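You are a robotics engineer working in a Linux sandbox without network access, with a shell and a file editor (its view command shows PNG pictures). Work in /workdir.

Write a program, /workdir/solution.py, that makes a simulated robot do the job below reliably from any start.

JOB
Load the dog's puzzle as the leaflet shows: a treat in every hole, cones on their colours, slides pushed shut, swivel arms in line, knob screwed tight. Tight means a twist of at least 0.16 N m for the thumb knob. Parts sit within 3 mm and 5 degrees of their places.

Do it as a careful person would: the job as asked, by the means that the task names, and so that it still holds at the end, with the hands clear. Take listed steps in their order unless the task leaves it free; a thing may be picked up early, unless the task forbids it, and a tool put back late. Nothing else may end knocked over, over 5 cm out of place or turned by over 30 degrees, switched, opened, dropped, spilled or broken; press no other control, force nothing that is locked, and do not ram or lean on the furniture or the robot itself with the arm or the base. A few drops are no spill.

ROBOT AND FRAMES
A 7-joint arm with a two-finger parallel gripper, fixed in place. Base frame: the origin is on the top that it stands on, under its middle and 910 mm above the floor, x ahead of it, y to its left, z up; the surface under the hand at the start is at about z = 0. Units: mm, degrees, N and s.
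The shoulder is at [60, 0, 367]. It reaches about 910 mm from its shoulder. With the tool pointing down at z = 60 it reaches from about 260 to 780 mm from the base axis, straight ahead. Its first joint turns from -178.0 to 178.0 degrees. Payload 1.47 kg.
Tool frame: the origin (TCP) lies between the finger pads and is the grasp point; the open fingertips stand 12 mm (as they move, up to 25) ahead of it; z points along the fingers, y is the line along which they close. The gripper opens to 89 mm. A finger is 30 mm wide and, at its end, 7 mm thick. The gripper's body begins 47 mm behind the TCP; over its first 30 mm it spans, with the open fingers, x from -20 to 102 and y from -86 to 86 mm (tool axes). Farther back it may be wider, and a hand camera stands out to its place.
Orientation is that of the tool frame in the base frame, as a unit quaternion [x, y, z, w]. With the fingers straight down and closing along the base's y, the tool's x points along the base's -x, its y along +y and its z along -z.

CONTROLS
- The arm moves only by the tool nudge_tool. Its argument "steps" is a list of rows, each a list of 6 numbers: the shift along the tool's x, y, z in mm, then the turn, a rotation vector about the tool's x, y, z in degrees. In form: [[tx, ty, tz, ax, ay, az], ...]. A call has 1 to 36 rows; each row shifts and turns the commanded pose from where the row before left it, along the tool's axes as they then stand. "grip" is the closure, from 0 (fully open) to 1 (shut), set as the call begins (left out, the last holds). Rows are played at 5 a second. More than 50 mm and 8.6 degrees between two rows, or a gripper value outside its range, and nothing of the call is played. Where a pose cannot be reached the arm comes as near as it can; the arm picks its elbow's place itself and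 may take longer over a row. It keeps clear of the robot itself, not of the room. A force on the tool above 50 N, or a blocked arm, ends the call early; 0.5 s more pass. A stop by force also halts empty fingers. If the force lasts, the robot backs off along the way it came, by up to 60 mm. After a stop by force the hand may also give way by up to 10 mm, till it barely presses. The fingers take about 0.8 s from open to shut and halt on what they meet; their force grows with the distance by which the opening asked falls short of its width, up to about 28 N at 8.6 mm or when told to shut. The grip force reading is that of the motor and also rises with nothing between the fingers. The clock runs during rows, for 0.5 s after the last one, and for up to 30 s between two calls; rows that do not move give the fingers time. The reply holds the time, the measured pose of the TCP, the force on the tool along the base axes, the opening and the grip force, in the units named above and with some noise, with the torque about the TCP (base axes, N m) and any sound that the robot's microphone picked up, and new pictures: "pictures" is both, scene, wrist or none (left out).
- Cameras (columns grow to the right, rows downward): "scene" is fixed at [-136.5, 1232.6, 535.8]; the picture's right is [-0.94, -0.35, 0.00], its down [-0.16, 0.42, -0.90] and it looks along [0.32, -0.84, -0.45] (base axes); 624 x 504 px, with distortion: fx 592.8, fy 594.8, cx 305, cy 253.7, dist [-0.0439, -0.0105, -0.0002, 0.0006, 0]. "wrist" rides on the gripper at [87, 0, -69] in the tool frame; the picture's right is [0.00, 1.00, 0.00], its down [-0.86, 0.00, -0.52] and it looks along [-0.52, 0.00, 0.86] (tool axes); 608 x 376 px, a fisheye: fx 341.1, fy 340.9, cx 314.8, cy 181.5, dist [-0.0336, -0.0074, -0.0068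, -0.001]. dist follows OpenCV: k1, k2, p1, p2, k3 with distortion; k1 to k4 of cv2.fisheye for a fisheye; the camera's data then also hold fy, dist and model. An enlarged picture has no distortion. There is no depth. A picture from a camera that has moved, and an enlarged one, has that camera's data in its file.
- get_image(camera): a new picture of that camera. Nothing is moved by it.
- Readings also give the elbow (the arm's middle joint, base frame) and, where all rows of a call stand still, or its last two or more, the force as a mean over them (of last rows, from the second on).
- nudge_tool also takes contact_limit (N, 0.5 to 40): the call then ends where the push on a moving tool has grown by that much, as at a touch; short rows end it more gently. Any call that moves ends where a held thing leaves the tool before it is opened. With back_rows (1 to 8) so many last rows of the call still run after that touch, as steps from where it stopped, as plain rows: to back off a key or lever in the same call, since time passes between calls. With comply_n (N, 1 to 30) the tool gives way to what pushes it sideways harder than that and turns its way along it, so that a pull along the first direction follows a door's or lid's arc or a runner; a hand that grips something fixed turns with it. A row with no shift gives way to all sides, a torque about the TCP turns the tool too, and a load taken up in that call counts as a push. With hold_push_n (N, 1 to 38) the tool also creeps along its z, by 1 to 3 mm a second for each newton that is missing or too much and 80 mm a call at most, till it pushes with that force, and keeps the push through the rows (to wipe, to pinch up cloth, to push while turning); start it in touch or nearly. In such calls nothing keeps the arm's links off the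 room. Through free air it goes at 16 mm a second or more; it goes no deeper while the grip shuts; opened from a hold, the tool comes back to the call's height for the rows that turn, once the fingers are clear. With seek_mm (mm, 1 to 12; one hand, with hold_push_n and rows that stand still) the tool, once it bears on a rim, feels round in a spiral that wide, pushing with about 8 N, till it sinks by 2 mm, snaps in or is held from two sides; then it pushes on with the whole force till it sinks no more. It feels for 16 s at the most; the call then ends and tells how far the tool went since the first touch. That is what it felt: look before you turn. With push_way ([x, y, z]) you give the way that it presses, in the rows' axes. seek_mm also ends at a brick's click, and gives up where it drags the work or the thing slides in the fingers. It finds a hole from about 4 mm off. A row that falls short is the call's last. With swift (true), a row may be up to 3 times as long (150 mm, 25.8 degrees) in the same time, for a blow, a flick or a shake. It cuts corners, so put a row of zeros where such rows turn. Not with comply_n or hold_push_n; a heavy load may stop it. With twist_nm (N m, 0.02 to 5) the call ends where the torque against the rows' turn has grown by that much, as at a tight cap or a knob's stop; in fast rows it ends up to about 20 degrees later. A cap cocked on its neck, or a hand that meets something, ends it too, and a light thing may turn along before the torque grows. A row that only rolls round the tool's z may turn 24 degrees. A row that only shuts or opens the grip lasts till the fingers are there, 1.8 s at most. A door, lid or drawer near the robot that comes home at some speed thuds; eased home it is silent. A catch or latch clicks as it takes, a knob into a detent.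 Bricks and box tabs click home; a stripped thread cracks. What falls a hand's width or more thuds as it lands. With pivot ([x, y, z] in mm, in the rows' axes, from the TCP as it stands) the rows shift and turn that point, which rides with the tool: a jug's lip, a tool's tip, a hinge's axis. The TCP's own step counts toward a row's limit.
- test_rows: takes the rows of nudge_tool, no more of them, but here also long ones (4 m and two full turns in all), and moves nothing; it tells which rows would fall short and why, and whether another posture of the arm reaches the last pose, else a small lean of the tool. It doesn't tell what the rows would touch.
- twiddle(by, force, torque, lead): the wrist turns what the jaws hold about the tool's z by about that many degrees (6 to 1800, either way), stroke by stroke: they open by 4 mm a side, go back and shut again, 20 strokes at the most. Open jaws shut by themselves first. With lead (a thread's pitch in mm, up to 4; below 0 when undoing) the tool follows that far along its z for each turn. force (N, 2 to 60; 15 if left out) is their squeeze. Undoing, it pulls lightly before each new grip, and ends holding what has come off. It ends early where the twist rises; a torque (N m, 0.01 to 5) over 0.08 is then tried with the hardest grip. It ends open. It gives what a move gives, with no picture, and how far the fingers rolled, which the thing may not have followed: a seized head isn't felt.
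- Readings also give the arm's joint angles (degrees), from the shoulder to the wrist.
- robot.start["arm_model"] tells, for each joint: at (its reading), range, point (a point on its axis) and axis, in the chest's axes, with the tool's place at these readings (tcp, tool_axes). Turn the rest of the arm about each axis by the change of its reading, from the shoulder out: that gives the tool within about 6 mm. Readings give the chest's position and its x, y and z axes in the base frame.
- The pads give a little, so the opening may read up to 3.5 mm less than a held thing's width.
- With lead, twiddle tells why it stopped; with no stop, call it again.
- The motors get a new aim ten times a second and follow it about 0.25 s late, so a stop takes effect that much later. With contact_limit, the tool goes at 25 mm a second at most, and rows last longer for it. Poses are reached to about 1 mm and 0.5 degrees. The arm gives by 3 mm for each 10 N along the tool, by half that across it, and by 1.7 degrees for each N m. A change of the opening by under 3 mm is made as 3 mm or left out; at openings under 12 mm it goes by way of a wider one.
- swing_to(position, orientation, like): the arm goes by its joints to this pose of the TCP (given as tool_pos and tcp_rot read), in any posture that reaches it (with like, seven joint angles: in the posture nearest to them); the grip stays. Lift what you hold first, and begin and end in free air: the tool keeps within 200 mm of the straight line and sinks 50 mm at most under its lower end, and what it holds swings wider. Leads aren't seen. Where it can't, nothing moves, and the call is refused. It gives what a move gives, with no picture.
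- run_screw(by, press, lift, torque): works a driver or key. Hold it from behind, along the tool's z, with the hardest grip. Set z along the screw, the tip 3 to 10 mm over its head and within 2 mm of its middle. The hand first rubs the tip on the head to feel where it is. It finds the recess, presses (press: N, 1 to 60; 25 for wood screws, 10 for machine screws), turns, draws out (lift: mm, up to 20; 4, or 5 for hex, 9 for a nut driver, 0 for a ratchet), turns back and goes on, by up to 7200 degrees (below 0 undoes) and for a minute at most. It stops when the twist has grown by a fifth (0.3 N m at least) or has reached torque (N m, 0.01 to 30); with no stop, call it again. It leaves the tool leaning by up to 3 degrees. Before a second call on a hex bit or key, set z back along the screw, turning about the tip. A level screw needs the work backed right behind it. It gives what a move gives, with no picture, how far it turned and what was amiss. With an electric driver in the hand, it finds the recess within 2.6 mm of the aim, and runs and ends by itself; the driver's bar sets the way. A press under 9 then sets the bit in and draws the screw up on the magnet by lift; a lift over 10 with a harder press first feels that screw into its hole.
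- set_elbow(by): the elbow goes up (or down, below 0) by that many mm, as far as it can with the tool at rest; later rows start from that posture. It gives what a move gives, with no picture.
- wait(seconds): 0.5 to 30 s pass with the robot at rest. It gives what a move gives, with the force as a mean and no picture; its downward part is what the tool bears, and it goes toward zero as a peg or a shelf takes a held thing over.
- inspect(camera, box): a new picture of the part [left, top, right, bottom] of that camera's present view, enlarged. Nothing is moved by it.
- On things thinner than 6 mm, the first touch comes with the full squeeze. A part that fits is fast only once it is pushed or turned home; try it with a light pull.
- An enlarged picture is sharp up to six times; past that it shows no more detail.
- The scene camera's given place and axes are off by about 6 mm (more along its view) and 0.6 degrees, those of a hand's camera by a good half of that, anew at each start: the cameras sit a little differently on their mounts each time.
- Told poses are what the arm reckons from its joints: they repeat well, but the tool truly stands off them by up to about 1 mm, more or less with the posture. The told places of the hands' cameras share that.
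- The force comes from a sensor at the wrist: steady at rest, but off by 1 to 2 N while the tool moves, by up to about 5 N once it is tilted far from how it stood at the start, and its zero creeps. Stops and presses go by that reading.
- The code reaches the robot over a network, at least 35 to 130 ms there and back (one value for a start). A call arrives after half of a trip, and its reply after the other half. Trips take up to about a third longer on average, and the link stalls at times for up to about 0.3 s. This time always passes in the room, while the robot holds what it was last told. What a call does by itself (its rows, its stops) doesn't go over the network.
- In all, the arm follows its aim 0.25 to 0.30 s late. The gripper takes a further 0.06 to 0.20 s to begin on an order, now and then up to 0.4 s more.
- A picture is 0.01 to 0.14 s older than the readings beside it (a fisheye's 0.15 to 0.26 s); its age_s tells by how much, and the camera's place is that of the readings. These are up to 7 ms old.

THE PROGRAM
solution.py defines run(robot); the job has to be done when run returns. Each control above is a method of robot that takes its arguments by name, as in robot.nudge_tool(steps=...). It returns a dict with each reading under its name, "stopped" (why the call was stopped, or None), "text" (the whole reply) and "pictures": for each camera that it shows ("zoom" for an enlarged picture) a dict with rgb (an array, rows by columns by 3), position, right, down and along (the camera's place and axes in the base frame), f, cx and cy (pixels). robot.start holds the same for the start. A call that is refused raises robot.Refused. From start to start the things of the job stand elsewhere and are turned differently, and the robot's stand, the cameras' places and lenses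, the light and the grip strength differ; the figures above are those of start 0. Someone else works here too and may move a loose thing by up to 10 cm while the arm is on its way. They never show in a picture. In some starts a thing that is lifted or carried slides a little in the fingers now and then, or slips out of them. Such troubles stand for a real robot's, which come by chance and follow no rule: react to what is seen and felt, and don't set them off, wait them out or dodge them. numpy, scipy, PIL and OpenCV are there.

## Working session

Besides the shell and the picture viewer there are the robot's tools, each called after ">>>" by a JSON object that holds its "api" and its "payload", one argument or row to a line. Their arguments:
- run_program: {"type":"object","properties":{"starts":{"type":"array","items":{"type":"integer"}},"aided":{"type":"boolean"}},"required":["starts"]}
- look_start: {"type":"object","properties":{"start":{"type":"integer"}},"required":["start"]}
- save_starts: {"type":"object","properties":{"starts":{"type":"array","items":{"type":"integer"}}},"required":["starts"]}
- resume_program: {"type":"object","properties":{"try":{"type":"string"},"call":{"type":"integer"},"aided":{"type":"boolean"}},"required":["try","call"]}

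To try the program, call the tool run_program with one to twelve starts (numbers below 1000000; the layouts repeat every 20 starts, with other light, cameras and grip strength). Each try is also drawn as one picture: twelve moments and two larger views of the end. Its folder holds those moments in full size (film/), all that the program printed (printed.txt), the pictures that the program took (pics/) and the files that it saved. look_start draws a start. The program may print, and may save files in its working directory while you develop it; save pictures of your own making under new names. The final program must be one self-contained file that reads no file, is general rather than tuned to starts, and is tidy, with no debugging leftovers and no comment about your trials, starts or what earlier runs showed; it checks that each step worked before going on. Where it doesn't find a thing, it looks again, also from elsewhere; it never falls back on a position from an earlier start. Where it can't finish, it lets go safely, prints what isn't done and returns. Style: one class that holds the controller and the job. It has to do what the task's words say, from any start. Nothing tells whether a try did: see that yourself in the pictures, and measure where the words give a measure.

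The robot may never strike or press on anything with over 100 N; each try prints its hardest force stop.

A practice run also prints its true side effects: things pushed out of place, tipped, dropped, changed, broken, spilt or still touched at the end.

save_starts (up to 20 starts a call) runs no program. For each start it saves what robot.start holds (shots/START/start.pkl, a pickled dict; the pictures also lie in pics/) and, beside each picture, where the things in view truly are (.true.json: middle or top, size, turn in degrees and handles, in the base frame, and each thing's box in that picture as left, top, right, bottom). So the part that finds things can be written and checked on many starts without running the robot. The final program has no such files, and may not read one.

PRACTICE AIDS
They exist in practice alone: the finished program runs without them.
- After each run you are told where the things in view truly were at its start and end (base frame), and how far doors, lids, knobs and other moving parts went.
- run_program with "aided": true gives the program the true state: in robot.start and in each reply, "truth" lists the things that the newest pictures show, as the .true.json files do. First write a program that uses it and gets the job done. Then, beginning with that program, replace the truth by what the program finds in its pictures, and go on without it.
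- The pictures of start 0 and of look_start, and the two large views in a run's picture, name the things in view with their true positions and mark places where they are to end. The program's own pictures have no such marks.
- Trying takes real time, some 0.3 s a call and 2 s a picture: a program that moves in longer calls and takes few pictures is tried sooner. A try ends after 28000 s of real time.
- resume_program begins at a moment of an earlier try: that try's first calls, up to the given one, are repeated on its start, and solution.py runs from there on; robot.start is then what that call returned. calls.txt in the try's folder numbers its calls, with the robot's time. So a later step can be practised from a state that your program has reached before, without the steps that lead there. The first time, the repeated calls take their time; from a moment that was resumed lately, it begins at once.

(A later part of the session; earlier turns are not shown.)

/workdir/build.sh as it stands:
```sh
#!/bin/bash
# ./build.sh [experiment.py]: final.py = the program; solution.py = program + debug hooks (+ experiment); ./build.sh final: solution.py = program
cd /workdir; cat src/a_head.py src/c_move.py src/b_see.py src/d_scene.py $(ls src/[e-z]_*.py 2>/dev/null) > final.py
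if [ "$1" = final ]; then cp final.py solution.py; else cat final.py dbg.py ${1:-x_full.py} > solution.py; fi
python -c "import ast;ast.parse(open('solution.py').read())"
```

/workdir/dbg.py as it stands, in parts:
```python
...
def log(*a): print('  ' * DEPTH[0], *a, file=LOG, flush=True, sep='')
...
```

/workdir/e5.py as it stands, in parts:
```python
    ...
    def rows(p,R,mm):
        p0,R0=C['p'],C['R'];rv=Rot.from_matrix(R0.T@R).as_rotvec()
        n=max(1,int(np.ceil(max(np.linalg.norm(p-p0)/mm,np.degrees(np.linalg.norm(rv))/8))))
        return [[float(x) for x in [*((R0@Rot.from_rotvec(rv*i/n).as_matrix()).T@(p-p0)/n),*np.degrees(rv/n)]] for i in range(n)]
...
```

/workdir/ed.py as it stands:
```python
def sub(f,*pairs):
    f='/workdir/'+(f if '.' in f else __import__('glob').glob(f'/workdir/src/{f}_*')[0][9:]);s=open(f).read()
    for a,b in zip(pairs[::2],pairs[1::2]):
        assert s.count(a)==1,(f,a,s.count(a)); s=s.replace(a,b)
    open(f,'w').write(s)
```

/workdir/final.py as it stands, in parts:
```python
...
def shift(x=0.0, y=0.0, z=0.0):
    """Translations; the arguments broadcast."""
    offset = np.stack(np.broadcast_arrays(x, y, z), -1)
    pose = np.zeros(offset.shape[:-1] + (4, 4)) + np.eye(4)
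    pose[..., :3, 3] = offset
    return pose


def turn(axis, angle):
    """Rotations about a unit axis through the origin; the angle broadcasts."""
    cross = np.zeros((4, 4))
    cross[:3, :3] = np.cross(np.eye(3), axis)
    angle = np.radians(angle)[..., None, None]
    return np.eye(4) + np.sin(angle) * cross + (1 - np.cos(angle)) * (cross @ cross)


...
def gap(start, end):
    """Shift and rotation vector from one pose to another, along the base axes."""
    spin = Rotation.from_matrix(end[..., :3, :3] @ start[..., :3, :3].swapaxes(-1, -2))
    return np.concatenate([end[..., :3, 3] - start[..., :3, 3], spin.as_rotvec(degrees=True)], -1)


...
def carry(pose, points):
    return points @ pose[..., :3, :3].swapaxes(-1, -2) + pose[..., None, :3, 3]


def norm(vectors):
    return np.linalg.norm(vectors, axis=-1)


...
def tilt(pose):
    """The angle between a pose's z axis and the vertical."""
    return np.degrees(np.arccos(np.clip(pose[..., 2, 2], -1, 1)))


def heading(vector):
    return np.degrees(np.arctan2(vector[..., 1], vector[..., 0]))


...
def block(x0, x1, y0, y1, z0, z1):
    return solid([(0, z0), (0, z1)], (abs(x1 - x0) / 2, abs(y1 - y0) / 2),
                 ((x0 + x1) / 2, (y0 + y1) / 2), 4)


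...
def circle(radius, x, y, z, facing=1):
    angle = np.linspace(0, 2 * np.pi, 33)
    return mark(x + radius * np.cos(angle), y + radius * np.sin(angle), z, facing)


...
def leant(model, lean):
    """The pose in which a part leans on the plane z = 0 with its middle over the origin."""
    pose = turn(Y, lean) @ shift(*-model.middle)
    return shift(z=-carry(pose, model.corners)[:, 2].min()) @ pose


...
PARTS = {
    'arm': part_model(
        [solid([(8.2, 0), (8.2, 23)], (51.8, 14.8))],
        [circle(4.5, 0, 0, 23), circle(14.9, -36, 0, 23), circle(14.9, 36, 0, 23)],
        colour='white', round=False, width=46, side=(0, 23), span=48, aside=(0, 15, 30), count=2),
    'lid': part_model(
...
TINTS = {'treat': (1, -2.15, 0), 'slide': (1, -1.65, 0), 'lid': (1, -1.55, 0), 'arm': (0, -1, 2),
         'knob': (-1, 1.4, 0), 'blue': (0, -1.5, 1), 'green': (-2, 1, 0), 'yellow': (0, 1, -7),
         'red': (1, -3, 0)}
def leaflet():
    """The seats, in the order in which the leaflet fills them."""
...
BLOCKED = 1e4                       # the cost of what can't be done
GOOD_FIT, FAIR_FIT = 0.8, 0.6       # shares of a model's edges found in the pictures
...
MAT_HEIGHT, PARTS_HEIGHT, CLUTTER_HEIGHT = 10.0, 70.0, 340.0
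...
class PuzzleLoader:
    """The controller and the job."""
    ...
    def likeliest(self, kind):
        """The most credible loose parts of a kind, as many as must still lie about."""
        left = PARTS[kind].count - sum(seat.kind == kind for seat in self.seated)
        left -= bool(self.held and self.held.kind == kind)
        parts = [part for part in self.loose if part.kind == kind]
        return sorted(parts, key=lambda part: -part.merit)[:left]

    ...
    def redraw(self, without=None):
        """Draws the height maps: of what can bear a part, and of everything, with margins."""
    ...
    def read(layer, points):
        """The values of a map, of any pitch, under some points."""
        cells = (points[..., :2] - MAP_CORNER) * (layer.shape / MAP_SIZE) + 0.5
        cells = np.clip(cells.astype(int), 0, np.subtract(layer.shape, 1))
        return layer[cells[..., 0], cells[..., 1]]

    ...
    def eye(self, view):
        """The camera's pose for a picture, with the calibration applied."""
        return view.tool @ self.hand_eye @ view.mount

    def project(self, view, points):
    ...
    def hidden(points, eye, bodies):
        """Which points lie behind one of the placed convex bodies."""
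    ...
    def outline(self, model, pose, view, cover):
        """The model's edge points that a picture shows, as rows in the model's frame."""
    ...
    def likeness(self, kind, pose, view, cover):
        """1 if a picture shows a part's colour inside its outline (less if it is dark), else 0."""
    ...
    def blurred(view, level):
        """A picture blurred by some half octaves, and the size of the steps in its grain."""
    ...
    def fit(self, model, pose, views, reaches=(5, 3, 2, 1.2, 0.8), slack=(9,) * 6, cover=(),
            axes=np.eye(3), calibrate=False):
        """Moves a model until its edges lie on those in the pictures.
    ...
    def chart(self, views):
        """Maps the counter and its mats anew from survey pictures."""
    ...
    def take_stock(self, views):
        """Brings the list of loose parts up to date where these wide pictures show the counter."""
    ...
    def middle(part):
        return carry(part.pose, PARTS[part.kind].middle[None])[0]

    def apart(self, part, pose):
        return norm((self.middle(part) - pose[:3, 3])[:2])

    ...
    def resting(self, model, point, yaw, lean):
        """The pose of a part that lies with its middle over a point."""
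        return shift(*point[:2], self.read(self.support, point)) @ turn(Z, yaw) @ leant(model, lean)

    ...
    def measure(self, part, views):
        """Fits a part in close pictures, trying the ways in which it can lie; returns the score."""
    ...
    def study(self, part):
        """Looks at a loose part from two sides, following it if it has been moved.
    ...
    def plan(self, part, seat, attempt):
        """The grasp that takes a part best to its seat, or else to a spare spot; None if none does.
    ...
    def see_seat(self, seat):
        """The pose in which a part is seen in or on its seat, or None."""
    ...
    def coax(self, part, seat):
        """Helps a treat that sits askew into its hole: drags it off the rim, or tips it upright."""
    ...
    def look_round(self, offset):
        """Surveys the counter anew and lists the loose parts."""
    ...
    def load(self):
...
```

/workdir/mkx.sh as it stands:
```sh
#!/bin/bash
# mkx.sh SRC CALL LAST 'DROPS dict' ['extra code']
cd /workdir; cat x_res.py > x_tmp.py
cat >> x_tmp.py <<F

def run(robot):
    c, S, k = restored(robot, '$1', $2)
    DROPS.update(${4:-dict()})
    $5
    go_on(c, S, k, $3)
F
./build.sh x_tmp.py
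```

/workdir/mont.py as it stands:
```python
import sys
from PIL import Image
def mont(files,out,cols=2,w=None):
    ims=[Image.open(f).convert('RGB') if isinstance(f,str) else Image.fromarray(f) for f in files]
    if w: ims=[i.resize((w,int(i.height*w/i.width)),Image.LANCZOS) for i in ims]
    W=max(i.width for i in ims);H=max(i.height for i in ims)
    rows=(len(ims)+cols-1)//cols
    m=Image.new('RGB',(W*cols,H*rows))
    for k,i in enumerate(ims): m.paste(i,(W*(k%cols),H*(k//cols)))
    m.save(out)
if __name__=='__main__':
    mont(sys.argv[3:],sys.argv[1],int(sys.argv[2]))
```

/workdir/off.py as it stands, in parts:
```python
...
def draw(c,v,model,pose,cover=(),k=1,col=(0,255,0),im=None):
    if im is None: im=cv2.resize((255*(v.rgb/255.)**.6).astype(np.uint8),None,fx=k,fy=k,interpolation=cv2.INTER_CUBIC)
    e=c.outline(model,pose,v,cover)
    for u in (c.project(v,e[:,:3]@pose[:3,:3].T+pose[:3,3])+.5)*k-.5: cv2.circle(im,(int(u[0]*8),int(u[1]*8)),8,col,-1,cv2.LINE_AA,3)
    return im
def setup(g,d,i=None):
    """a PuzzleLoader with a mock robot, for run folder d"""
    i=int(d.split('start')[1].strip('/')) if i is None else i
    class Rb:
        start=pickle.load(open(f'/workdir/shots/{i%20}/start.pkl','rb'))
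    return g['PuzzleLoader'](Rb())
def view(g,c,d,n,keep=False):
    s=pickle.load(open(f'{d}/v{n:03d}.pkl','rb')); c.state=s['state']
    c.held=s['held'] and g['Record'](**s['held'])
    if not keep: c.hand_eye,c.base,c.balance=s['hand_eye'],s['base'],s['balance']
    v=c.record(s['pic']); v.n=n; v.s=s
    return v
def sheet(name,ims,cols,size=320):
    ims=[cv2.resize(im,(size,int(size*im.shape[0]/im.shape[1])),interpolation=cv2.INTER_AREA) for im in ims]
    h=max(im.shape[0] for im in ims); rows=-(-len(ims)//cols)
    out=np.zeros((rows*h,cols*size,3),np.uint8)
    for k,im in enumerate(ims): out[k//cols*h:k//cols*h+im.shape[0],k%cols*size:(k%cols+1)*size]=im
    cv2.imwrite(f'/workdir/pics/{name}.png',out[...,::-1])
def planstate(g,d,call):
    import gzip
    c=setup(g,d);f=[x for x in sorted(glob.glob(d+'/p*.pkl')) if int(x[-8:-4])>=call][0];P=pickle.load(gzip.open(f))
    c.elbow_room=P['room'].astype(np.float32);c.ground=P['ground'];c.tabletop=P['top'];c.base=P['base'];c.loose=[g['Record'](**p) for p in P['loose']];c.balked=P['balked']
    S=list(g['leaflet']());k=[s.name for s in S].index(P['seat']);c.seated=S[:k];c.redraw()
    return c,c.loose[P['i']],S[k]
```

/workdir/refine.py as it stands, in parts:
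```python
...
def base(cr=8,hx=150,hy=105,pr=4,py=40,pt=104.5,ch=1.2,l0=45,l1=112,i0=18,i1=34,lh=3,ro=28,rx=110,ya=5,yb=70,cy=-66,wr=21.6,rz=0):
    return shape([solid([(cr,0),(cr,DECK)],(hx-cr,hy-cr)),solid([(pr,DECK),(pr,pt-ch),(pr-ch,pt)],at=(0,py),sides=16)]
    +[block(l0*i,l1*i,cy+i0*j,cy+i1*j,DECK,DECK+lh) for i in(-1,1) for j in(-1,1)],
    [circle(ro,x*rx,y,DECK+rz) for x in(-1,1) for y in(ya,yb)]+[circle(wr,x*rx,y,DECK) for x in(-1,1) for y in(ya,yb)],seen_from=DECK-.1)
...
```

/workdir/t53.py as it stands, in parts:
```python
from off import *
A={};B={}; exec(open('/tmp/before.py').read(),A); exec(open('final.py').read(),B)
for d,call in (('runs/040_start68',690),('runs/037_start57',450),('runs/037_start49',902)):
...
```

```bash
cd /workdir; python show.py 042_start107 27:s0 29:s0 31:s0; cat t45.py
```

```text
from off import *
import re,sys,collections
exec(open('final.py').read());G=globals()
S={s.name:s for s in leaflet()};SL=list(S.values());res=collections.Counter();out=[]
lk=PuzzleLoader.likeness
def both(c,seat,v):
    c.close_up=lambda *a:v;r=[]
    for f in (lambda *a:1.0,lk):
        PuzzleLoader.likeness=f;p=c.see_seat(seat)
        if p is None: r.append('-');continue
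        off=gap(c.base@seat.pose,p);m=PARTS[seat.kind];play=(5.5,4,10) if seat.kind=='treat' else (2.5,2.5,3.5)
        r.append('ok' if max(np.divide((norm(off[:2]),abs(off[2]),tilt(p) if m.round else norm(off[3:])),play))<1 else 'off')
    return tuple(r)
for d in sorted(glob.glob('runs/036*')+glob.glob('runs/028*')+glob.glob('runs/026*')):
    try: L=open(d+'/log.txt').read().split('\n');c=setup(G,d)
    except Exception: continue
    for l in L:
        m=re.search('>check (.*) @',l)
        if m: seat=S[m[1]]
        m=re.search(r'fit see_seat \[v(\d+)\] ([\d.]+)',l)
        if not m or float(m[2])<.58: continue
        try: v=view(G,c,d,int(m[1]))
        except Exception: continue
        c.seated=[S[n] for n in v.s['seated']];r=both(c,seat,v);res[seat.kind,r]+=1
        if r[0]!=r[1]: out.append(f"{d[5:].replace('start','')}:{m[1]} s{SL.index(seat) if 0 else list(S).index(seat.name)} {m[2]} {r[0]}>{r[1]}")
print(sorted(res.items()));print(' | '.join(out))
```

View /workdir/pics/a.png

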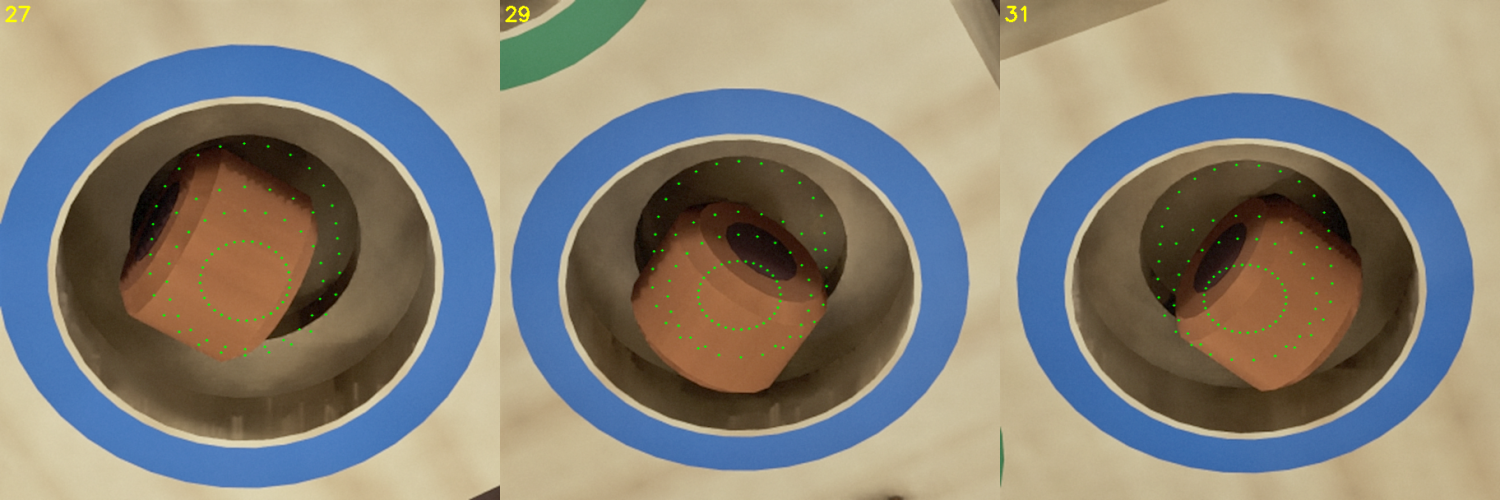

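```bash
cd /workdir; sed -n '/>set_aside @547/,$p' runs/042_start107/log.txt | grep "study\|aside\|best_put {cost=arr(96\|measure\|look_round\|<pick" | sed 's/  */ /g; s/kind=treat pose=//' | cut -c1-130 | head -24; grep -n "fill yellow" -A400 runs/042_start106/log.txt | grep -m30 "DROP\|<study\|plan\|aside ->\|<pick\|<fill" | sed 's/  */ /g' | cut -c1-150 | head -14; grep "^>fill\|^<fill" runs/042_start106/log.txt | grep -A1 "green cone\|blue cone" | tail -6;  grep "^>fill" runs/042_start102/log.txt | sed 's/.*@//' | tr '\n' ' '
```

```text
903- <study -> {kind=yellow pose=<[288. 453.9 10. ] y-0.0 t0.0> merit=2.00} (3.0)
904- plan {kind=yellow pose=<[288. 453.9 10. ] y-0.0 t0.0> merit=2.00} yellow cone 0 -> {cost=2.11 hold=<[ 0. 0. 37.8] y0.0 t0.0> direct=True} (2.6)
910- <pick -> True (0.2)
915- DROPPED yellow at [305. 431. 101.7] local [-304.3 -2.1 101.6] #1250
954- <study -> {kind=yellow pose=<[279.2 421.3 21.8] y109.9 t90.1> merit=2.00} (4.0)
955- plan {kind=yellow pose=<[279.2 421.3 21.8] y109.9 t90.1> merit=2.00} yellow cone 1 -> {cost=53.62 hold=<[10.2 0. 41.3] y0.0 t130.0> direct=True} 
961- <pick -> True (0.3)
982-<fill -> 0.12 (25.7)
988- <study -> {kind=red pose=<[ -2.1 443.1 0.3] y3.5 t0.0> merit=2.00} (2.5)
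989- plan {kind=red pose=<[ -2.1 443.1 0.3] y3.5 t0.0> merit=2.00} red cone 0 -> {cost=2.15 hold=<[ 0. 0. 37.8] y0.0 t0.0> direct=True} (2.7)
995- <pick -> True (0.2)
1016-<fill -> 0.22 (6.2)
1022- <study -> {kind=arm pose=<[ 204. -108.4 10.2] y89.8 t0.0> merit=2.00} (3.0)
1023- plan {kind=arm pose=<[ 204. -108.4 10.2] y89.8 t0.0> merit=2.00} lower swivel arm 0 -> {cost=17.89 hold=<[38. 0. 31.9] y0.0 t20.0> direct=True} 
<fill -> 0.28 (7.4)
--
>fill blue cone @1001.4 #659
<fill -> 0.22 (44.6)
>fill green cone @1324.6 #840
<fill -> 0.19 (95.4)
83.7 #62 161.0 #104 354.0 #230 429.5 #286 494.6 #337 571.4 #392 805.0 #538 1067.5 #692 1076.2 #701 1177.8 #748 1361.4 #868 1650.3 #1063 1710.0 #1103 1766.1 #1144 1830.7 #1194 2042.5 #1337 2183.3 #1437 2271.1 #1496 2424.3 #1608 2501.7 #1652 
```

```bash
cd /workdir; awk '/set_aside/{f=1} f' runs/042_start107/log.txt | grep "study\|aside\|measure\|look_round\|<pick" | sed 's/  */ /g; s/kind=treat pose=//' | cut -c1-130 | head -22; echo; sed -n '618,900p' runs/042_start106/log.txt | grep "DROP\|<study\|plan\|aside ->\|<pick\|<fill\|drag\|>look" | sed 's/  */ /g' | cut -c1-150 | head -30
```

```text
 >set_aside @547.3 #382
 <set_aside -> True (1.1)
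 >study {<[150. 360. 0.] y-30.0 t0.0> merit=2.00} @582.7 #407
 measure {<[150. 360. 0.] y-30.0 t0.0> merit=2.00} [v137,v139] -> 0.46 (0.9)
 <study -> None (6.8)
 >study {<[194.6 618.6 9.2] y2.6 t1.5> merit=1.98} @602.7 #423
 measure {<[194.6 618.6 9.2] y2.6 t1.5> merit=1.98} [v145,v147] -> 0.98 (0.1)
 <study -> {<[195.3 618.5 10.2] y0.4 t0.0> merit=2.00} (3.7)
 <pick -> True (0.2)
 >look_round 0 @674.4 #476
 <look_round -> True (10.8)
 >study {<[172.3 558. 9. ] y0.9 t2.8> merit=1.96} @723.1 #516
 measure {<[172.3 558. 9. ] y0.9 t2.8> merit=1.96} [v171,v173] -> 0.96 (0.2)
 <study -> {<[172.5 558.4 10.1] y-1.8 t0.0> merit=2.00} (3.7)
 <pick -> True (0.2)
 >set_aside @802.0 #569
 <set_aside -> False (0.2)
 >look_round 0 @821.1 #586
 <look_round -> True (12.6)
 >study {<[371.9 53.5 24.2] y1.5 t3.7> merit=1.09} @873.5 #627
 measure {<[371.9 53.5 24.2] y1.5 t3.7> merit=1.09} [v202,v204] -> 0.75 (1.0)
 <study -> {<[375.7 57.5 35.1] y46.4 t97.3> merit=2.00} (5.0)

 DROPPED green at [493.3 564.8 88. ] local [-433.5 190.8 87.4] #875
 >look_round 0 @1420.6 #891
 <study -> None (11.6)
 >look_round 20 @1538.0 #955
 <study -> {kind=green pose=<[515.7 683.3 21.3] y2.2 t90.1> merit=2.00} (8.3)
 plan {kind=green pose=<[515.7 683.3 21.3] y2.2 t90.1> merit=2.00} green cone 1 -> {cost=328.74 hold=<[18.2 0. 39.3] y0.0 t130.0> direct=True} (2.6)
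 <pick -> False (0.4)
 <study -> {kind=green pose=<[515.8 683.3 21.2] y-177.8 t90.0> merit=2.00} (4.2)
 plan {kind=green pose=<[515.8 683.3 21.2] y-177.8 t90.0> merit=2.00} green cone 2 -> {cost=311.95 hold=<[15.9 0. 40.6] y0.0 t30.0> direct=True} (2.7)
 <pick -> False (0.4)
 >drag {kind=green pose=<[515.8 683.3 21.2] y-177.8 t90.0> merit=2.00} [10.4 6. 0. ] @1730.9 #1050
 <drag -> None (1.9)
 <study -> {kind=green pose=<[520.1 682.4 21.6] y1.8 t90.0> merit=2.00} (3.9)
 plan {kind=green pose=<[520.1 682.4 21.6] y1.8 t90.0> merit=2.00} green cone 3 -> {cost=167.90 hold=<[-16.6 0. 37.9] y0.0 t120.0> direct=True} (2.9)
 <pick -> True (0.4)
 <set_aside -> True (1.1)
 <study -> {kind=green pose=<[337.4 345.7 0.3] y-0.8 t0.0> merit=2.00} (8.2)
 plan {kind=green pose=<[337.4 345.7 0.3] y-0.8 t0.0> merit=2.00} green cone 4 -> {cost=2.11 hold=<[ 0. 0. 37.8] y0.0 t0.0> direct=True} (2.6)
 <pick -> True (0.2)
<fill -> 0.19 (95.4)
```

```bash
cd /workdir; python show.py 042_start107 137:l 139:l 136:l
```

```text
(no output)
```

View /workdir/pics/a.png

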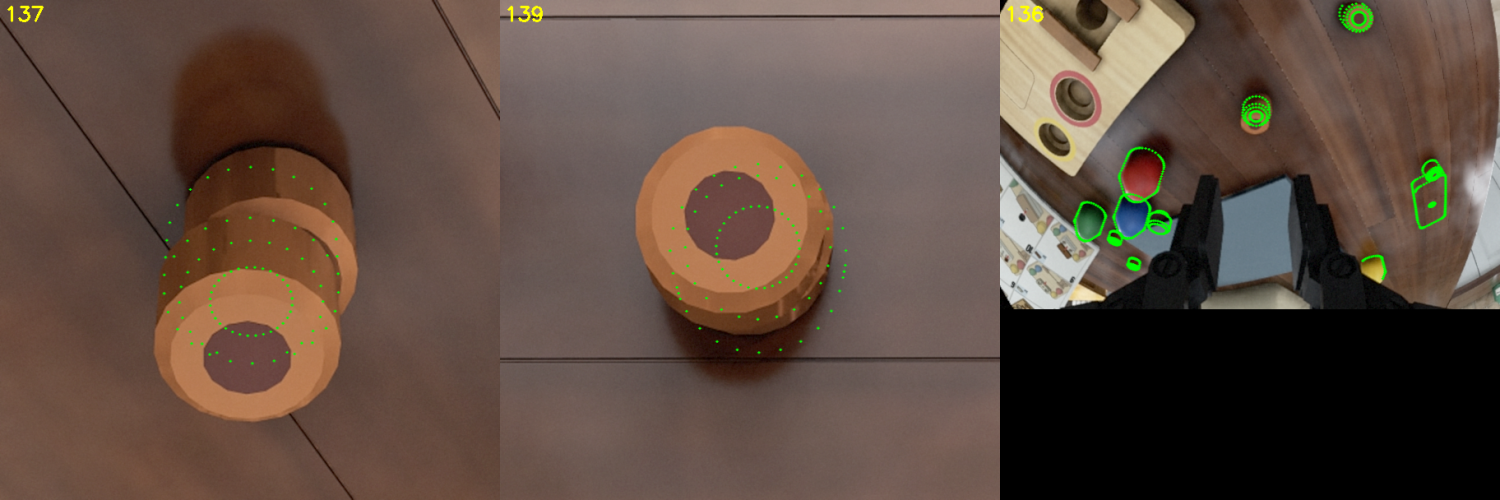

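```bash
cd /workdir; cat > t55.py <<'E'
"""share of tinted points for fits in see_seat; label = whether the seat was really filled (last check of the fill loop)"""
from off import *
import re,sys,collections
exec(open('final.py').read());G=globals()
S={s.name:s for s in leaflet()};rows=[]
def share(self,kind,pose,view,cover):
    model = PARTS[kind]
    points = self.outline(model, pose, view, cover)[:, :3]
    points = carry(pose, points - (points - model.middle) * [0.25, 0.25, 0.05])
    points = points[~self.hidden(points, self.eye(view)[:3, 3], view.hand + cover)]
    if len(points)<4: return 1.0
    seen = cv2.remap(self.blurred(view, 3)[0], self.project(view, points)[None], None, cv2.INTER_LINEAR)[0]
    colour=(seen/255)**2.2*self.balance
    LAST.append((colour@TINTS[kind]>0).mean()); return 1.0
PuzzleLoader.likeness=share
for d in sorted(glob.glob('runs/03[67]*')+glob.glob('runs/04*')):
    L=open(d+'/log.txt').read().split('\n');c=setup(G,d)
    for l in L:
        m=re.search('>check (.*) @',l)
        if m: seat=S[m[1]]
        m=re.search(r'fit see_seat \[v(\d+)\] ([\d.]+)',l)
        if not m or seat.kind!='slide': continue
        v=view(G,c,d,int(m[1]));c.seated=[S[n] for n in v.s['seated']];c.close_up=lambda *a:v;LAST=[]
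        c.see_seat(seat);rows.append((float(m[2]),round(LAST[0],2),d[5:],m[1]))
rows.sort()
print([r[:2] for r in rows if r[0]<.75]); print(np.quantile([r[1] for r in rows if r[0]>=.75],[0,.02,.1,.5]),len(rows))
E
python t55.py
```

```text
[(0.24, np.float64(0.88)), (0.24, np.float64(0.92)), (0.24, np.float64(0.96)), (0.31, np.float64(0.81)), (0.31, np.float64(0.89)), (0.32, np.float64(0.81)), (0.34, np.float64(0.78)), (0.35, np.float64(0.55)), (0.36, np.float64(0.79)), (0.36, np.float64(0.95)), (0.38, np.float64(0.35)), (0.38, np.float64(0.47)), (0.38, np.float64(0.82)), (0.38, np.float64(0.9)), (0.39, np.float64(0.79)), (0.4, np.float64(0.38)), (0.42, np.float64(0.9)), (0.42, np.float64(0.99)), (0.43, np.float64(0.83)), (0.45, np.float64(0.69)), (0.45, np.float64(0.7)), (0.49, np.float64(0.92)), (0.62, np.float64(0.71)), (0.71, np.float64(0.96)), (0.72, np.float64(0.77)), (0.72, np.float64(0.98)), (0.72, np.float64(0.99)), (0.72, np.float64(1.0)), (0.73, np.float64(0.79)), (0.73, np.float64(0.96)), (0.74, np.float64(0.89)), (0.74, np.float64(1.0)), (0.74, np.float64(1.0))]
[0.49 0.62 0.9  1.  ] 130
```

```bash
cd /workdir; sed -i 's/^    points = carry(pose, points - /    points=points[norm(points[:,:2])>8.5]\n&/; s/rows.append((float(m\[2\]),round(LAST\[0\],2)/rows.append((float(m[2]),round(float(LAST[0]),2)/' t55.py; python t55.py
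```

```text
Traceback (most recent call last):
  File "/workdir/t55.py", line 25, in <module>
    c.see_seat(seat);rows.append((float(m[2]),round(float(LAST[0]),2),d[5:],m[1]))
                                                          ~~~~^^^
IndexError: list index out of range
```

```bash
cd /workdir; sed -i 's/    if len(points)<4: return 1.0/    if len(points)<4: LAST.append(-1); return 1.0/' t55.py; python t55.py
```

```text
[(0.24, 0.3), (0.24, 0.36), (0.24, 0.56), (0.31, 0.17), (0.31, 0.68), (0.32, 0.0), (0.34, 0.38), (0.35, 0.1), (0.36, 0.28), (0.36, 0.64), (0.38, 0.3), (0.38, 0.43), (0.38, 0.65), (0.38, 0.68), (0.39, 0.28), (0.4, 0.3), (0.42, 0.9), (0.42, 0.94), (0.43, 0.44), (0.45, -1.0), (0.45, 0.75), (0.49, 0.59), (0.62, 1.0), (0.71, 1.0), (0.72, 1.0), (0.72, 1.0), (0.72, 1.0), (0.72, 1.0), (0.73, 1.0), (0.73, 1.0), (0.74, 1.0), (0.74, 1.0), (0.74, 1.0)]
[-1. -1. -1.  1.] 130
```

```bash
cd /workdir; cat > t56.py <<'E'
from off import *
import re,sys
exec(open('final.py').read());G=globals()
SL=list(leaflet())
for d,call,spans,P in (('runs/042_start109',560,((607,647),(647,681),(681,715)),(258,-78)),('runs/042_start103',520,((566,603),(603,636),(653,688)),(314,53))):
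  for a,b in spans:
    c,part,seat=planstate(G,d,call); c.loose=[p for p in c.loose if p is not part]
    V=[view(G,c,d,int(f[-7:-4])) for f in sorted(glob.glob(d+'/v*.pkl')) if a<pickle.load(open(f,'rb'))['call']<=b]
    V=[v for v in V if v.fisheye is not None]; c.strays={'slide'}
    m=c.matches
    def spy(tint,pic,model,pitch,least):
        if model is PARTS['slide']:
            for nm,mm in (('own',model),('treat',PARTS['treat'])):
                print('  ',nm,[(int(norm(p[:2,3]-P)),round(float(s),2)) for p,s in islice(m(tint,pic,mm,pitch,0.1),5)])
        return m(tint,pic,model,pitch,least)
    c.matches=spy; c.chart(V); c.take_stock(V)
    print(d,len(V),[(int(c.apart(p,shift(*P,0))),round(float(p.merit),2),int(tilt(p.pose))) for p in c.loose if p.kind=='slide'])
E
python t56.py
```

```text
   own [(290, 0.69), (336, 0.38), (708, 0.34), (653, 0.33), (688, 0.32)]
   treat [(754, 1.21), (602, 0.52), (484, 0.46), (312, 0.41), (700, 0.4)]
runs/042_start109 12 []
   own [(290, 0.71), (481, 0.57), (338, 0.42), (504, 0.41), (374, 0.4)]
   treat [(756, 1.15), (357, 0.45), (501, 0.44), (833, 0.35), (317, 0.35)]
runs/042_start109 10 []
   own [(290, 0.73), (487, 0.41), (374, 0.39), (341, 0.37), (503, 0.37)]
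   treat [(604, 0.54), (676, 0.46), (506, 0.43), (493, 0.43), (395, 0.42)]
runs/042_start109 10 []
   own [(299, 0.74), (6, 0.63), (519, 0.46), (361, 0.4), (687, 0.35)]
   treat [(629, 1.21), (681, 1.18), (292, 0.6), (554, 0.57), (344, 0.56)]
runs/042_start103 11 []
   own [(299, 0.73), (7, 0.64), (364, 0.41), (690, 0.35), (730, 0.34)]
   treat [(681, 1.19), (630, 1.16), (341, 0.54), (455, 0.47), (275, 0.46)]
runs/042_start103 10 [(6, 0.97, 2)]
   own [(299, 0.77), (6, 0.66), (363, 0.41), (503, 0.34), (613, 0.33)]
   treat [(681, 1.19), (586, 0.56), (497, 0.48), (284, 0.45), (701, 0.45)]
runs/042_start103 10 [(8, 0.97, 5)]
```

```bash
cd /workdir; python - <<'E'
from ed import sub
sub('a', '''        [circle(4.5, 0, 0, 23), circle(14.9, -36, 0, 23), circle(14.9, 36, 0, 23)],
        colour='white', round=False, width=46, side=(0, 23), span=48, aside=(0, 15, 30), count=2),
''','''        [circle(4.5, 0, 0, 0, -1), circle(4.5, 0, 0, 23), circle(14.9, -36, 0, 23),
         circle(14.9, 36, 0, 23)],
        colour='white', round=False, width=46, side=(0, 23), span=48, aside=(0, 15, 30),
        rests=(0, 22, 160, 180), rights=65, count=2),
''',
'''width=46, side=(0, 12), span=48, aside=(0, 15, 30)),''','''width=46, side=(0, 12), span=48, aside=(0, 15, 30),
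        rests=(0, 22)),''',
'''        aside=(0, 4, 8), lowest=9, count=2),''','''        aside=(0, 4, 8), lowest=9, rests=(0, 25, 50, 80, 125), rights=30, count=2),''')
sub('e','''                       + BLOCKED * ((length < 3.5) | (corner < model.lowest)))''',
'''                       + BLOCKED * ((length < 3.5) | (corner < model.lowest)))''',
'''        corner = height - 15 * abs(np.sin(np.radians(pitch)))
''','''        corner = height - 15 * abs(np.sin(np.radians(pitch))) - 60 * (abs(pitch) > 90)
''',
'''        leans = {0: 0, model.rights: 8}
        leans.update({lean: 45 + lean / 2.5 for lean in model.rests if 80 < lean < tilt(pose) + 10})
''','''        leans = {0: 0, model.rights: max(8, 2 * model.rights - 50)}
        leans.update({lean: 45 + lean / 2.5 for lean in model.rests
                      if model.round and 80 < lean < tilt(pose) + 10})
''')
sub('d','''        rounds = [[part.pose] + [self.resting(model, point, yaw + quarter, 0)
                                 for quarter in ((0, 90) if part.kind == 'slide' else (0,))],
''','''        quarters = turn(Z, [0, 90] if part.kind == 'slide' else [0])
        rounds = [[part.pose, *self.resting(model, point, yaw, 0) @ quarters],
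''','''                  [self.resting(model, point, yaw, lean) for lean in model.rests[1:]
                   for yaw in range(0, 360, 30)]]
''','''                  [self.resting(model, point, yaw + swivel, lean) @ quarter for quarter in quarters
                   for lean in model.rests[1:] for swivel in range(0, 360, 30)]]
''',
'''        return Record(kind=kind, pose=pose, merit=merit, misses=0) if merit > 0.95 else None
''','''        least = 0.8 if kind in self.strays else 0.95
        return Record(kind=kind, pose=pose, merit=merit, misses=0) if merit > least else None
''')
sub('f','''        leaning = [pose @ spin @ shift(x=aside) @ leant(model, lean)
                   for lean, aside in ((20, -5), (20, 0), (40, 3), (90, 0)) for spin in turns]
        best, sighted = 0.0, None
        for starts, sway, least in ((level, 2, FAIR_FIT), (leaning, 20, GOOD_FIT)):
''','''        leaning = [pose @ spin @ shift(x=aside) @ leant(model, lean) for spin in turns
                   for lean, aside in ((20, -5), (20, 0), (40, 3), (70, 3), (90, 0), (90, 4))]
        fair = FAIR_FIT + 0.07 * (seat.kind == 'slide')     # the treat under it has a like outline
        best, sighted = 0.0, None
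        for starts, sway, least in ((level, 2, fair), (leaning, 20, GOOD_FIT)):
''','slack=(4, 4, 2, sway, sway, 6)','slack=(4, 4, 2, sway, sway, sway + 4)')
E
./build.sh; cat > t57.py <<'E'
from off import *
import re,sys,collections
A={};exec(open('/tmp/before.py').read(),A);exec(open('final.py').read());G=globals()
S={s.name:s for s in leaflet()};res=collections.Counter();out=[]
def verdict(c,seat,v):
    c.close_up=lambda *a:v;p=c.see_seat(seat)
    if p is None: return '-'
    off=gap(c.base@seat.pose,p);m=PARTS[seat.kind];play=(5.5,4,10) if seat.kind=='treat' else (2.5,2.5,3.5)
    return 'ok' if max(np.divide((norm(off[:2]),abs(off[2]),tilt(p) if m.round else norm(off[3:])),play))<1 else f'off{tilt(p):.0f}'
for d in sorted(glob.glob('runs/037*')+glob.glob('runs/04*')):
    L=open(d+'/log.txt').read().split('\n');c=setup(G,d)
    for l in L:
        m=re.search('>check (.*) @',l)
        if m: seat=S[m[1]]
        m=re.search(r'fit see_seat \[v(\d+)\] ([\d.]+) n\d+ first [\d.]+ (\[?)',l)
        if not m or float(m[2])>.8: continue
        v=view(G,c,d,int(m[1]));c.seated=[S[n] for n in v.s['seated']];r=verdict(c,seat,v)
        was='seen' if m[3] else '-';res[seat.kind,was,r[:3]]+=1
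        if (was=='-')!=(r=='-'): out.append(f"{d[5:].replace('start','')}:{m[1]} s{list(S).index(seat.name)} {m[2]} {was}>{r}")
print(sorted(res.items()));print(' | '.join(out))
E
time python t57.py
```

```text
[(('arm', '-', '-'), 10), (('arm', 'seen', 'off'), 1), (('arm', 'seen', 'ok'), 13), (('blue', '-', '-'), 13), (('green', '-', '-'), 13), (('knob', '-', '-'), 3), (('lid', 'seen', 'ok'), 2), (('red', '-', '-'), 3), (('slide', '-', '-'), 22), (('slide', 'seen', '-'), 1), (('slide', 'seen', 'ok'), 16), (('treat', '-', '-'), 177), (('treat', '-', 'off'), 1), (('treat', 'seen', 'off'), 1), (('treat', 'seen', 'ok'), 13), (('yellow', '-', '-'), 15)]
042_102:193 s7 0.62 seen>- | 042_107:133 s0 0.49 ->off90
real	2m27.542s
user	2m24.511s
sys	0m0.499s
```

```bash
cd /workdir; cat > t58.py <<'E'
from off import *
exec(open('final.py').read());G=globals()
d='runs/042_start107';c=setup(G,d);seat=next(leaflet());m=PARTS['treat'];ims=[]
V=[view(G,c,d,n) for n in (27,29,31,49,51,53)]
part=Record(kind='treat',pose=c.base@seat.pose);c.redraw()
for i in (0,1,3,4):
    part.pose=c.base@seat.pose; t=time.time(); print('measure',c.measure(part,V[i:i+2]),c.middle(part),tilt(part.pose),time.time()-t)
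pose=c.base@seat.pose
for v in V:
    cover=[(pose,block(-70,70,-70,70,-30,12.5))]
    f,s=c.fit(m,part.pose,[v],(4,3,2,1.2,.8,.6),slack=(4,4,2,20,20,24),cover=cover);print(round(s,2),c.likeness('treat',f,v,cover),end='; ')
    ims.append(draw(c,v,m,f,cover))
print(carry(np.linalg.inv(pose),c.middle(part)[None]))
sheet('a',ims[:3],3,400)
E
python t58.py
```

```text
measure 0.6983116996616212 [301.3   37.5   33.02] 90.01023647601635 0.8414130210876465
measure 0.8649934683116189 [299.47  38.83  30.49] 89.86303473654293 0.7592382431030273
measure 0.48153248744438315 [301.87  37.92  35.15] 83.88205043292386 0.8511126041412354
measure 0.5187434045520639 [301.04  38.53  35.96] 87.11764735001712 0.8028964996337891
0.62 1.0; 0.62 1.0; 0.36 1.0; 0.71 1.0; 0.59 1.0; 0.92 1.0; [[-2.66 -0.85 17.76]]
```

```bash
cd /workdir; python - <<'E'
from ed import sub
sub('f','''        turns = turn(Z, np.arange(0, 360, 60)) if model.round else ()
        level = [pose, *(pose @ spin @ shift(x=3) for spin in turns)]
''','''        turns = turn(Z, np.arange(0, 360, 30)) if model.round else ()
        level = [pose, *(pose @ spin @ shift(x=3) for spin in turns[::2])]
''',"(40, 3), (70, 3), (90, 0), (90, 4))]","(40, 3), (65, 3), (90, 1), (90, 4))]")
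E
./build.sh; cat > t59.py <<'E'
from off import *
exec(open('final.py').read());G=globals()
d='runs/042_start107';c=setup(G,d);seat=next(leaflet());m=PARTS['treat']
fit=c.fit
for n in (27,29,31,49,51,53,59,61,63,69,71,73):
    v=view(G,c,d,n);c.close_up=lambda *a:v;R=[]
    c.fit=lambda *a,**k:(R.append(fit(*a,**k)),R[-1])[1]
    p=c.see_seat(seat);b=max(R,key=lambda r:r[1]);print(n,p is not None,round(b[1],2),carry(b[0],m.middle[None])[0],round(float(tilt(b[0]))),round(float(heading(b[0][:,2]))))
E
python t59.py
```

```text
27 True 0.9 [300.46  38.64  29.73] 90 129
29 True 0.87 [298.86  38.8   29.18] 90 -51
31 True 0.87 [299.42  40.06  29.59] 90 129
49 True 0.82 [300.19  39.27  29.25] 90 129
51 True 0.91 [300.91  38.51  29.3 ] 91 129
53 True 0.95 [299.65  38.39  29.58] 90 129
59 True 0.9 [298.67  39.32  29.51] 90 -51
61 True 0.96 [299.37  37.96  28.92] 90 129
63 True 0.96 [301.15  38.45  29.45] 91 129
69 True 0.95 [299.4   38.09  29.29] 89 129
71 True 0.9 [299.04  39.1   29.43] 90 -51
73 True 0.88 [300.29  40.09  28.55] 90 129
```

```bash
cd /workdir; python - <<'E'
from ed import sub
sub('f','''    def fetch(self, kind):
        """A loose part of that kind, measured closely, or None; one on the base goes first."""
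        for offset in (None, 20, 10):
            if offset is not None:
                self.look_round(offset)
            for _ in range(3):
                parts = [part for part in self.likeliest(kind) if part.merit > 0.6]
                if not parts:
                    break
                part = self.study(max(parts, key=lambda part: part.merit - part.misses
                                      + (self.read(self.support, self.middle(part)) > MAT_HEIGHT)))
''','''    def occupies(self, part, seat):
        return self.apart(part, self.base @ seat.pose) < 20

    def fetch(self, seat):
        """A loose part for a seat, measured closely, or None; one that is in the way goes first."""
        def urgency(part):
            on_base = self.read(self.support, self.middle(part)) > MAT_HEIGHT
            return part.merit - part.misses + on_base + 9 * self.occupies(part, seat)

        for offset in (None, 20, 10):
            if offset is not None:
                self.look_round(offset)
            for _ in range(3):
                parts = [part for part in self.likeliest(seat.kind) if part.merit > 0.6]
                if not parts:
                    break
                part = self.study(max(parts, key=urgency))
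''',
'''            if plan is None or (plan.cost > 80 and part.misses > 0.5):
''','''            if part.kind == 'treat' and self.occupies(part, seat):
                self.coax(part, seat)
            elif plan is None or (plan.cost > 80 and part.misses > 0.5):
''',
'''            if released or seat.kind in self.strays:
''','''            if released or (seat.kind == 'treat' and 'treat' in self.strays):
''','part = self.fetch(seat.kind)','part = self.fetch(seat)')
E
sed -n 40,60p x_res.py; for s in 107:95 103:552 106:1413 109:591; do ls runs/042_start${s%:*}/p*.pkl | sed 's/.*p0*//; s/.pkl//' | awk -v c=${s#*:} '$1<c{a=$1} END{print a}'; done; ./mkx.sh 042_start107 70 0 'dict()' 'c.loose=[p for p in c.loose if c.apart(p,shift(241,642,0))>20]'
```

```text
            m = c.fill(seat); print(seat.name, round(m, 2), round(c.state['t']), end='; ')
            if m == np.inf and seat.rim == POST_TOP: break
            c.seated.append(seat); c.redraw()
        c.withdraw()
    except Exception: log(traceback.format_exc()); print('CRASH', traceback.format_exc()[-400:])
```

>>> {"api": "resume_program", "payload": {
  "try": "042_start107",
  "call": 96
}}

```text
start 107: the program ran to its end; ended at 414 s after 179 calls; force stops 0; side effects: none; picture: runs/043_start107/film.png
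truly, at the start (base frame, mm): dog puzzle base middle [278.0, 145.0, 52.0], turned -80.0 degrees; dog treat middle [566.0, 607.0, 8.0], turned 46.0 degrees; dog treat middle [461.0, 445.0, 8.0], turned 178.0 degrees; dog treat middle [195.0, 619.0, 18.0], turned -83.0 degrees; dog treat middle [44.0, 324.0, 8.0], turned -57.0 degrees; dog treat middle [225.0, 519.0, 18.0], turned -19.0 degrees; dog treat middle [510.0, 523.0, 8.0], turned -29.0 degrees; dog treat middle [209.0, 361.0, 8.0], turned -168.0 degrees; dog treat middle [172.0, 559.0, 18.0], turned 137.0 degrees; dog treat middle [241.0, 642.0, 18.0], turned 110.0 degrees; dog treat middle [9.0, 533.0, 8.0], turned -77.0 degrees; red cone middle [285.0, 359.0, 25.0], turned -153.0 degrees; yellow cone middle [134.0, 743.0, 25.0], turned 67.0 degrees; green cone middle [442.0, 385.0, 25.0], turned -39.0 degrees; blue cone middle [358.0, 405.0, 25.0], turned 148.0 degrees; slide cover middle [246.0, -228.0, 24.0], turned -91.0 degrees
truly, at the end (base frame, mm): dog puzzle base middle [278.0, 145.0, 52.0], turned -80.0 degrees; dog treat middle [566.0, 607.0, 8.0], turned 46.0 degrees; dog treat middle [461.0, 445.0, 8.0], turned 178.0 degrees; dog treat middle [195.0, 619.0, 18.0], turned -83.0 degrees; dog treat middle [44.0, 324.0, 8.0], turned -57.0 degrees; dog treat middle [225.0, 519.0, 18.0], turned -19.0 degrees; dog treat middle [510.0, 523.0, 8.0], turned -29.0 degrees; dog treat middle [209.0, 361.0, 8.0], turned -168.0 degrees; dog treat middle [172.0, 559.0, 18.0], turned 137.0 degrees; dog treat middle [304.0, 36.0, 30.0], turned -149.0 degrees; dog treat middle [9.0, 533.0, 8.0], turned -77.0 degrees; red cone middle [285.0, 359.0, 25.0], turned -153.0 degrees; yellow cone middle [134.0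, 743.0, 25.0], turned 67.0 degrees; green cone middle [442.0, 385.0, 25.0], turned -39.0 degrees; blue cone middle [358.0, 405.0, 25.0], turned 148.0 degrees; slide cover middle [246.0, -228.0, 24.0], turned -91.0 degrees
treat under the blue cone 8.99 405;
```

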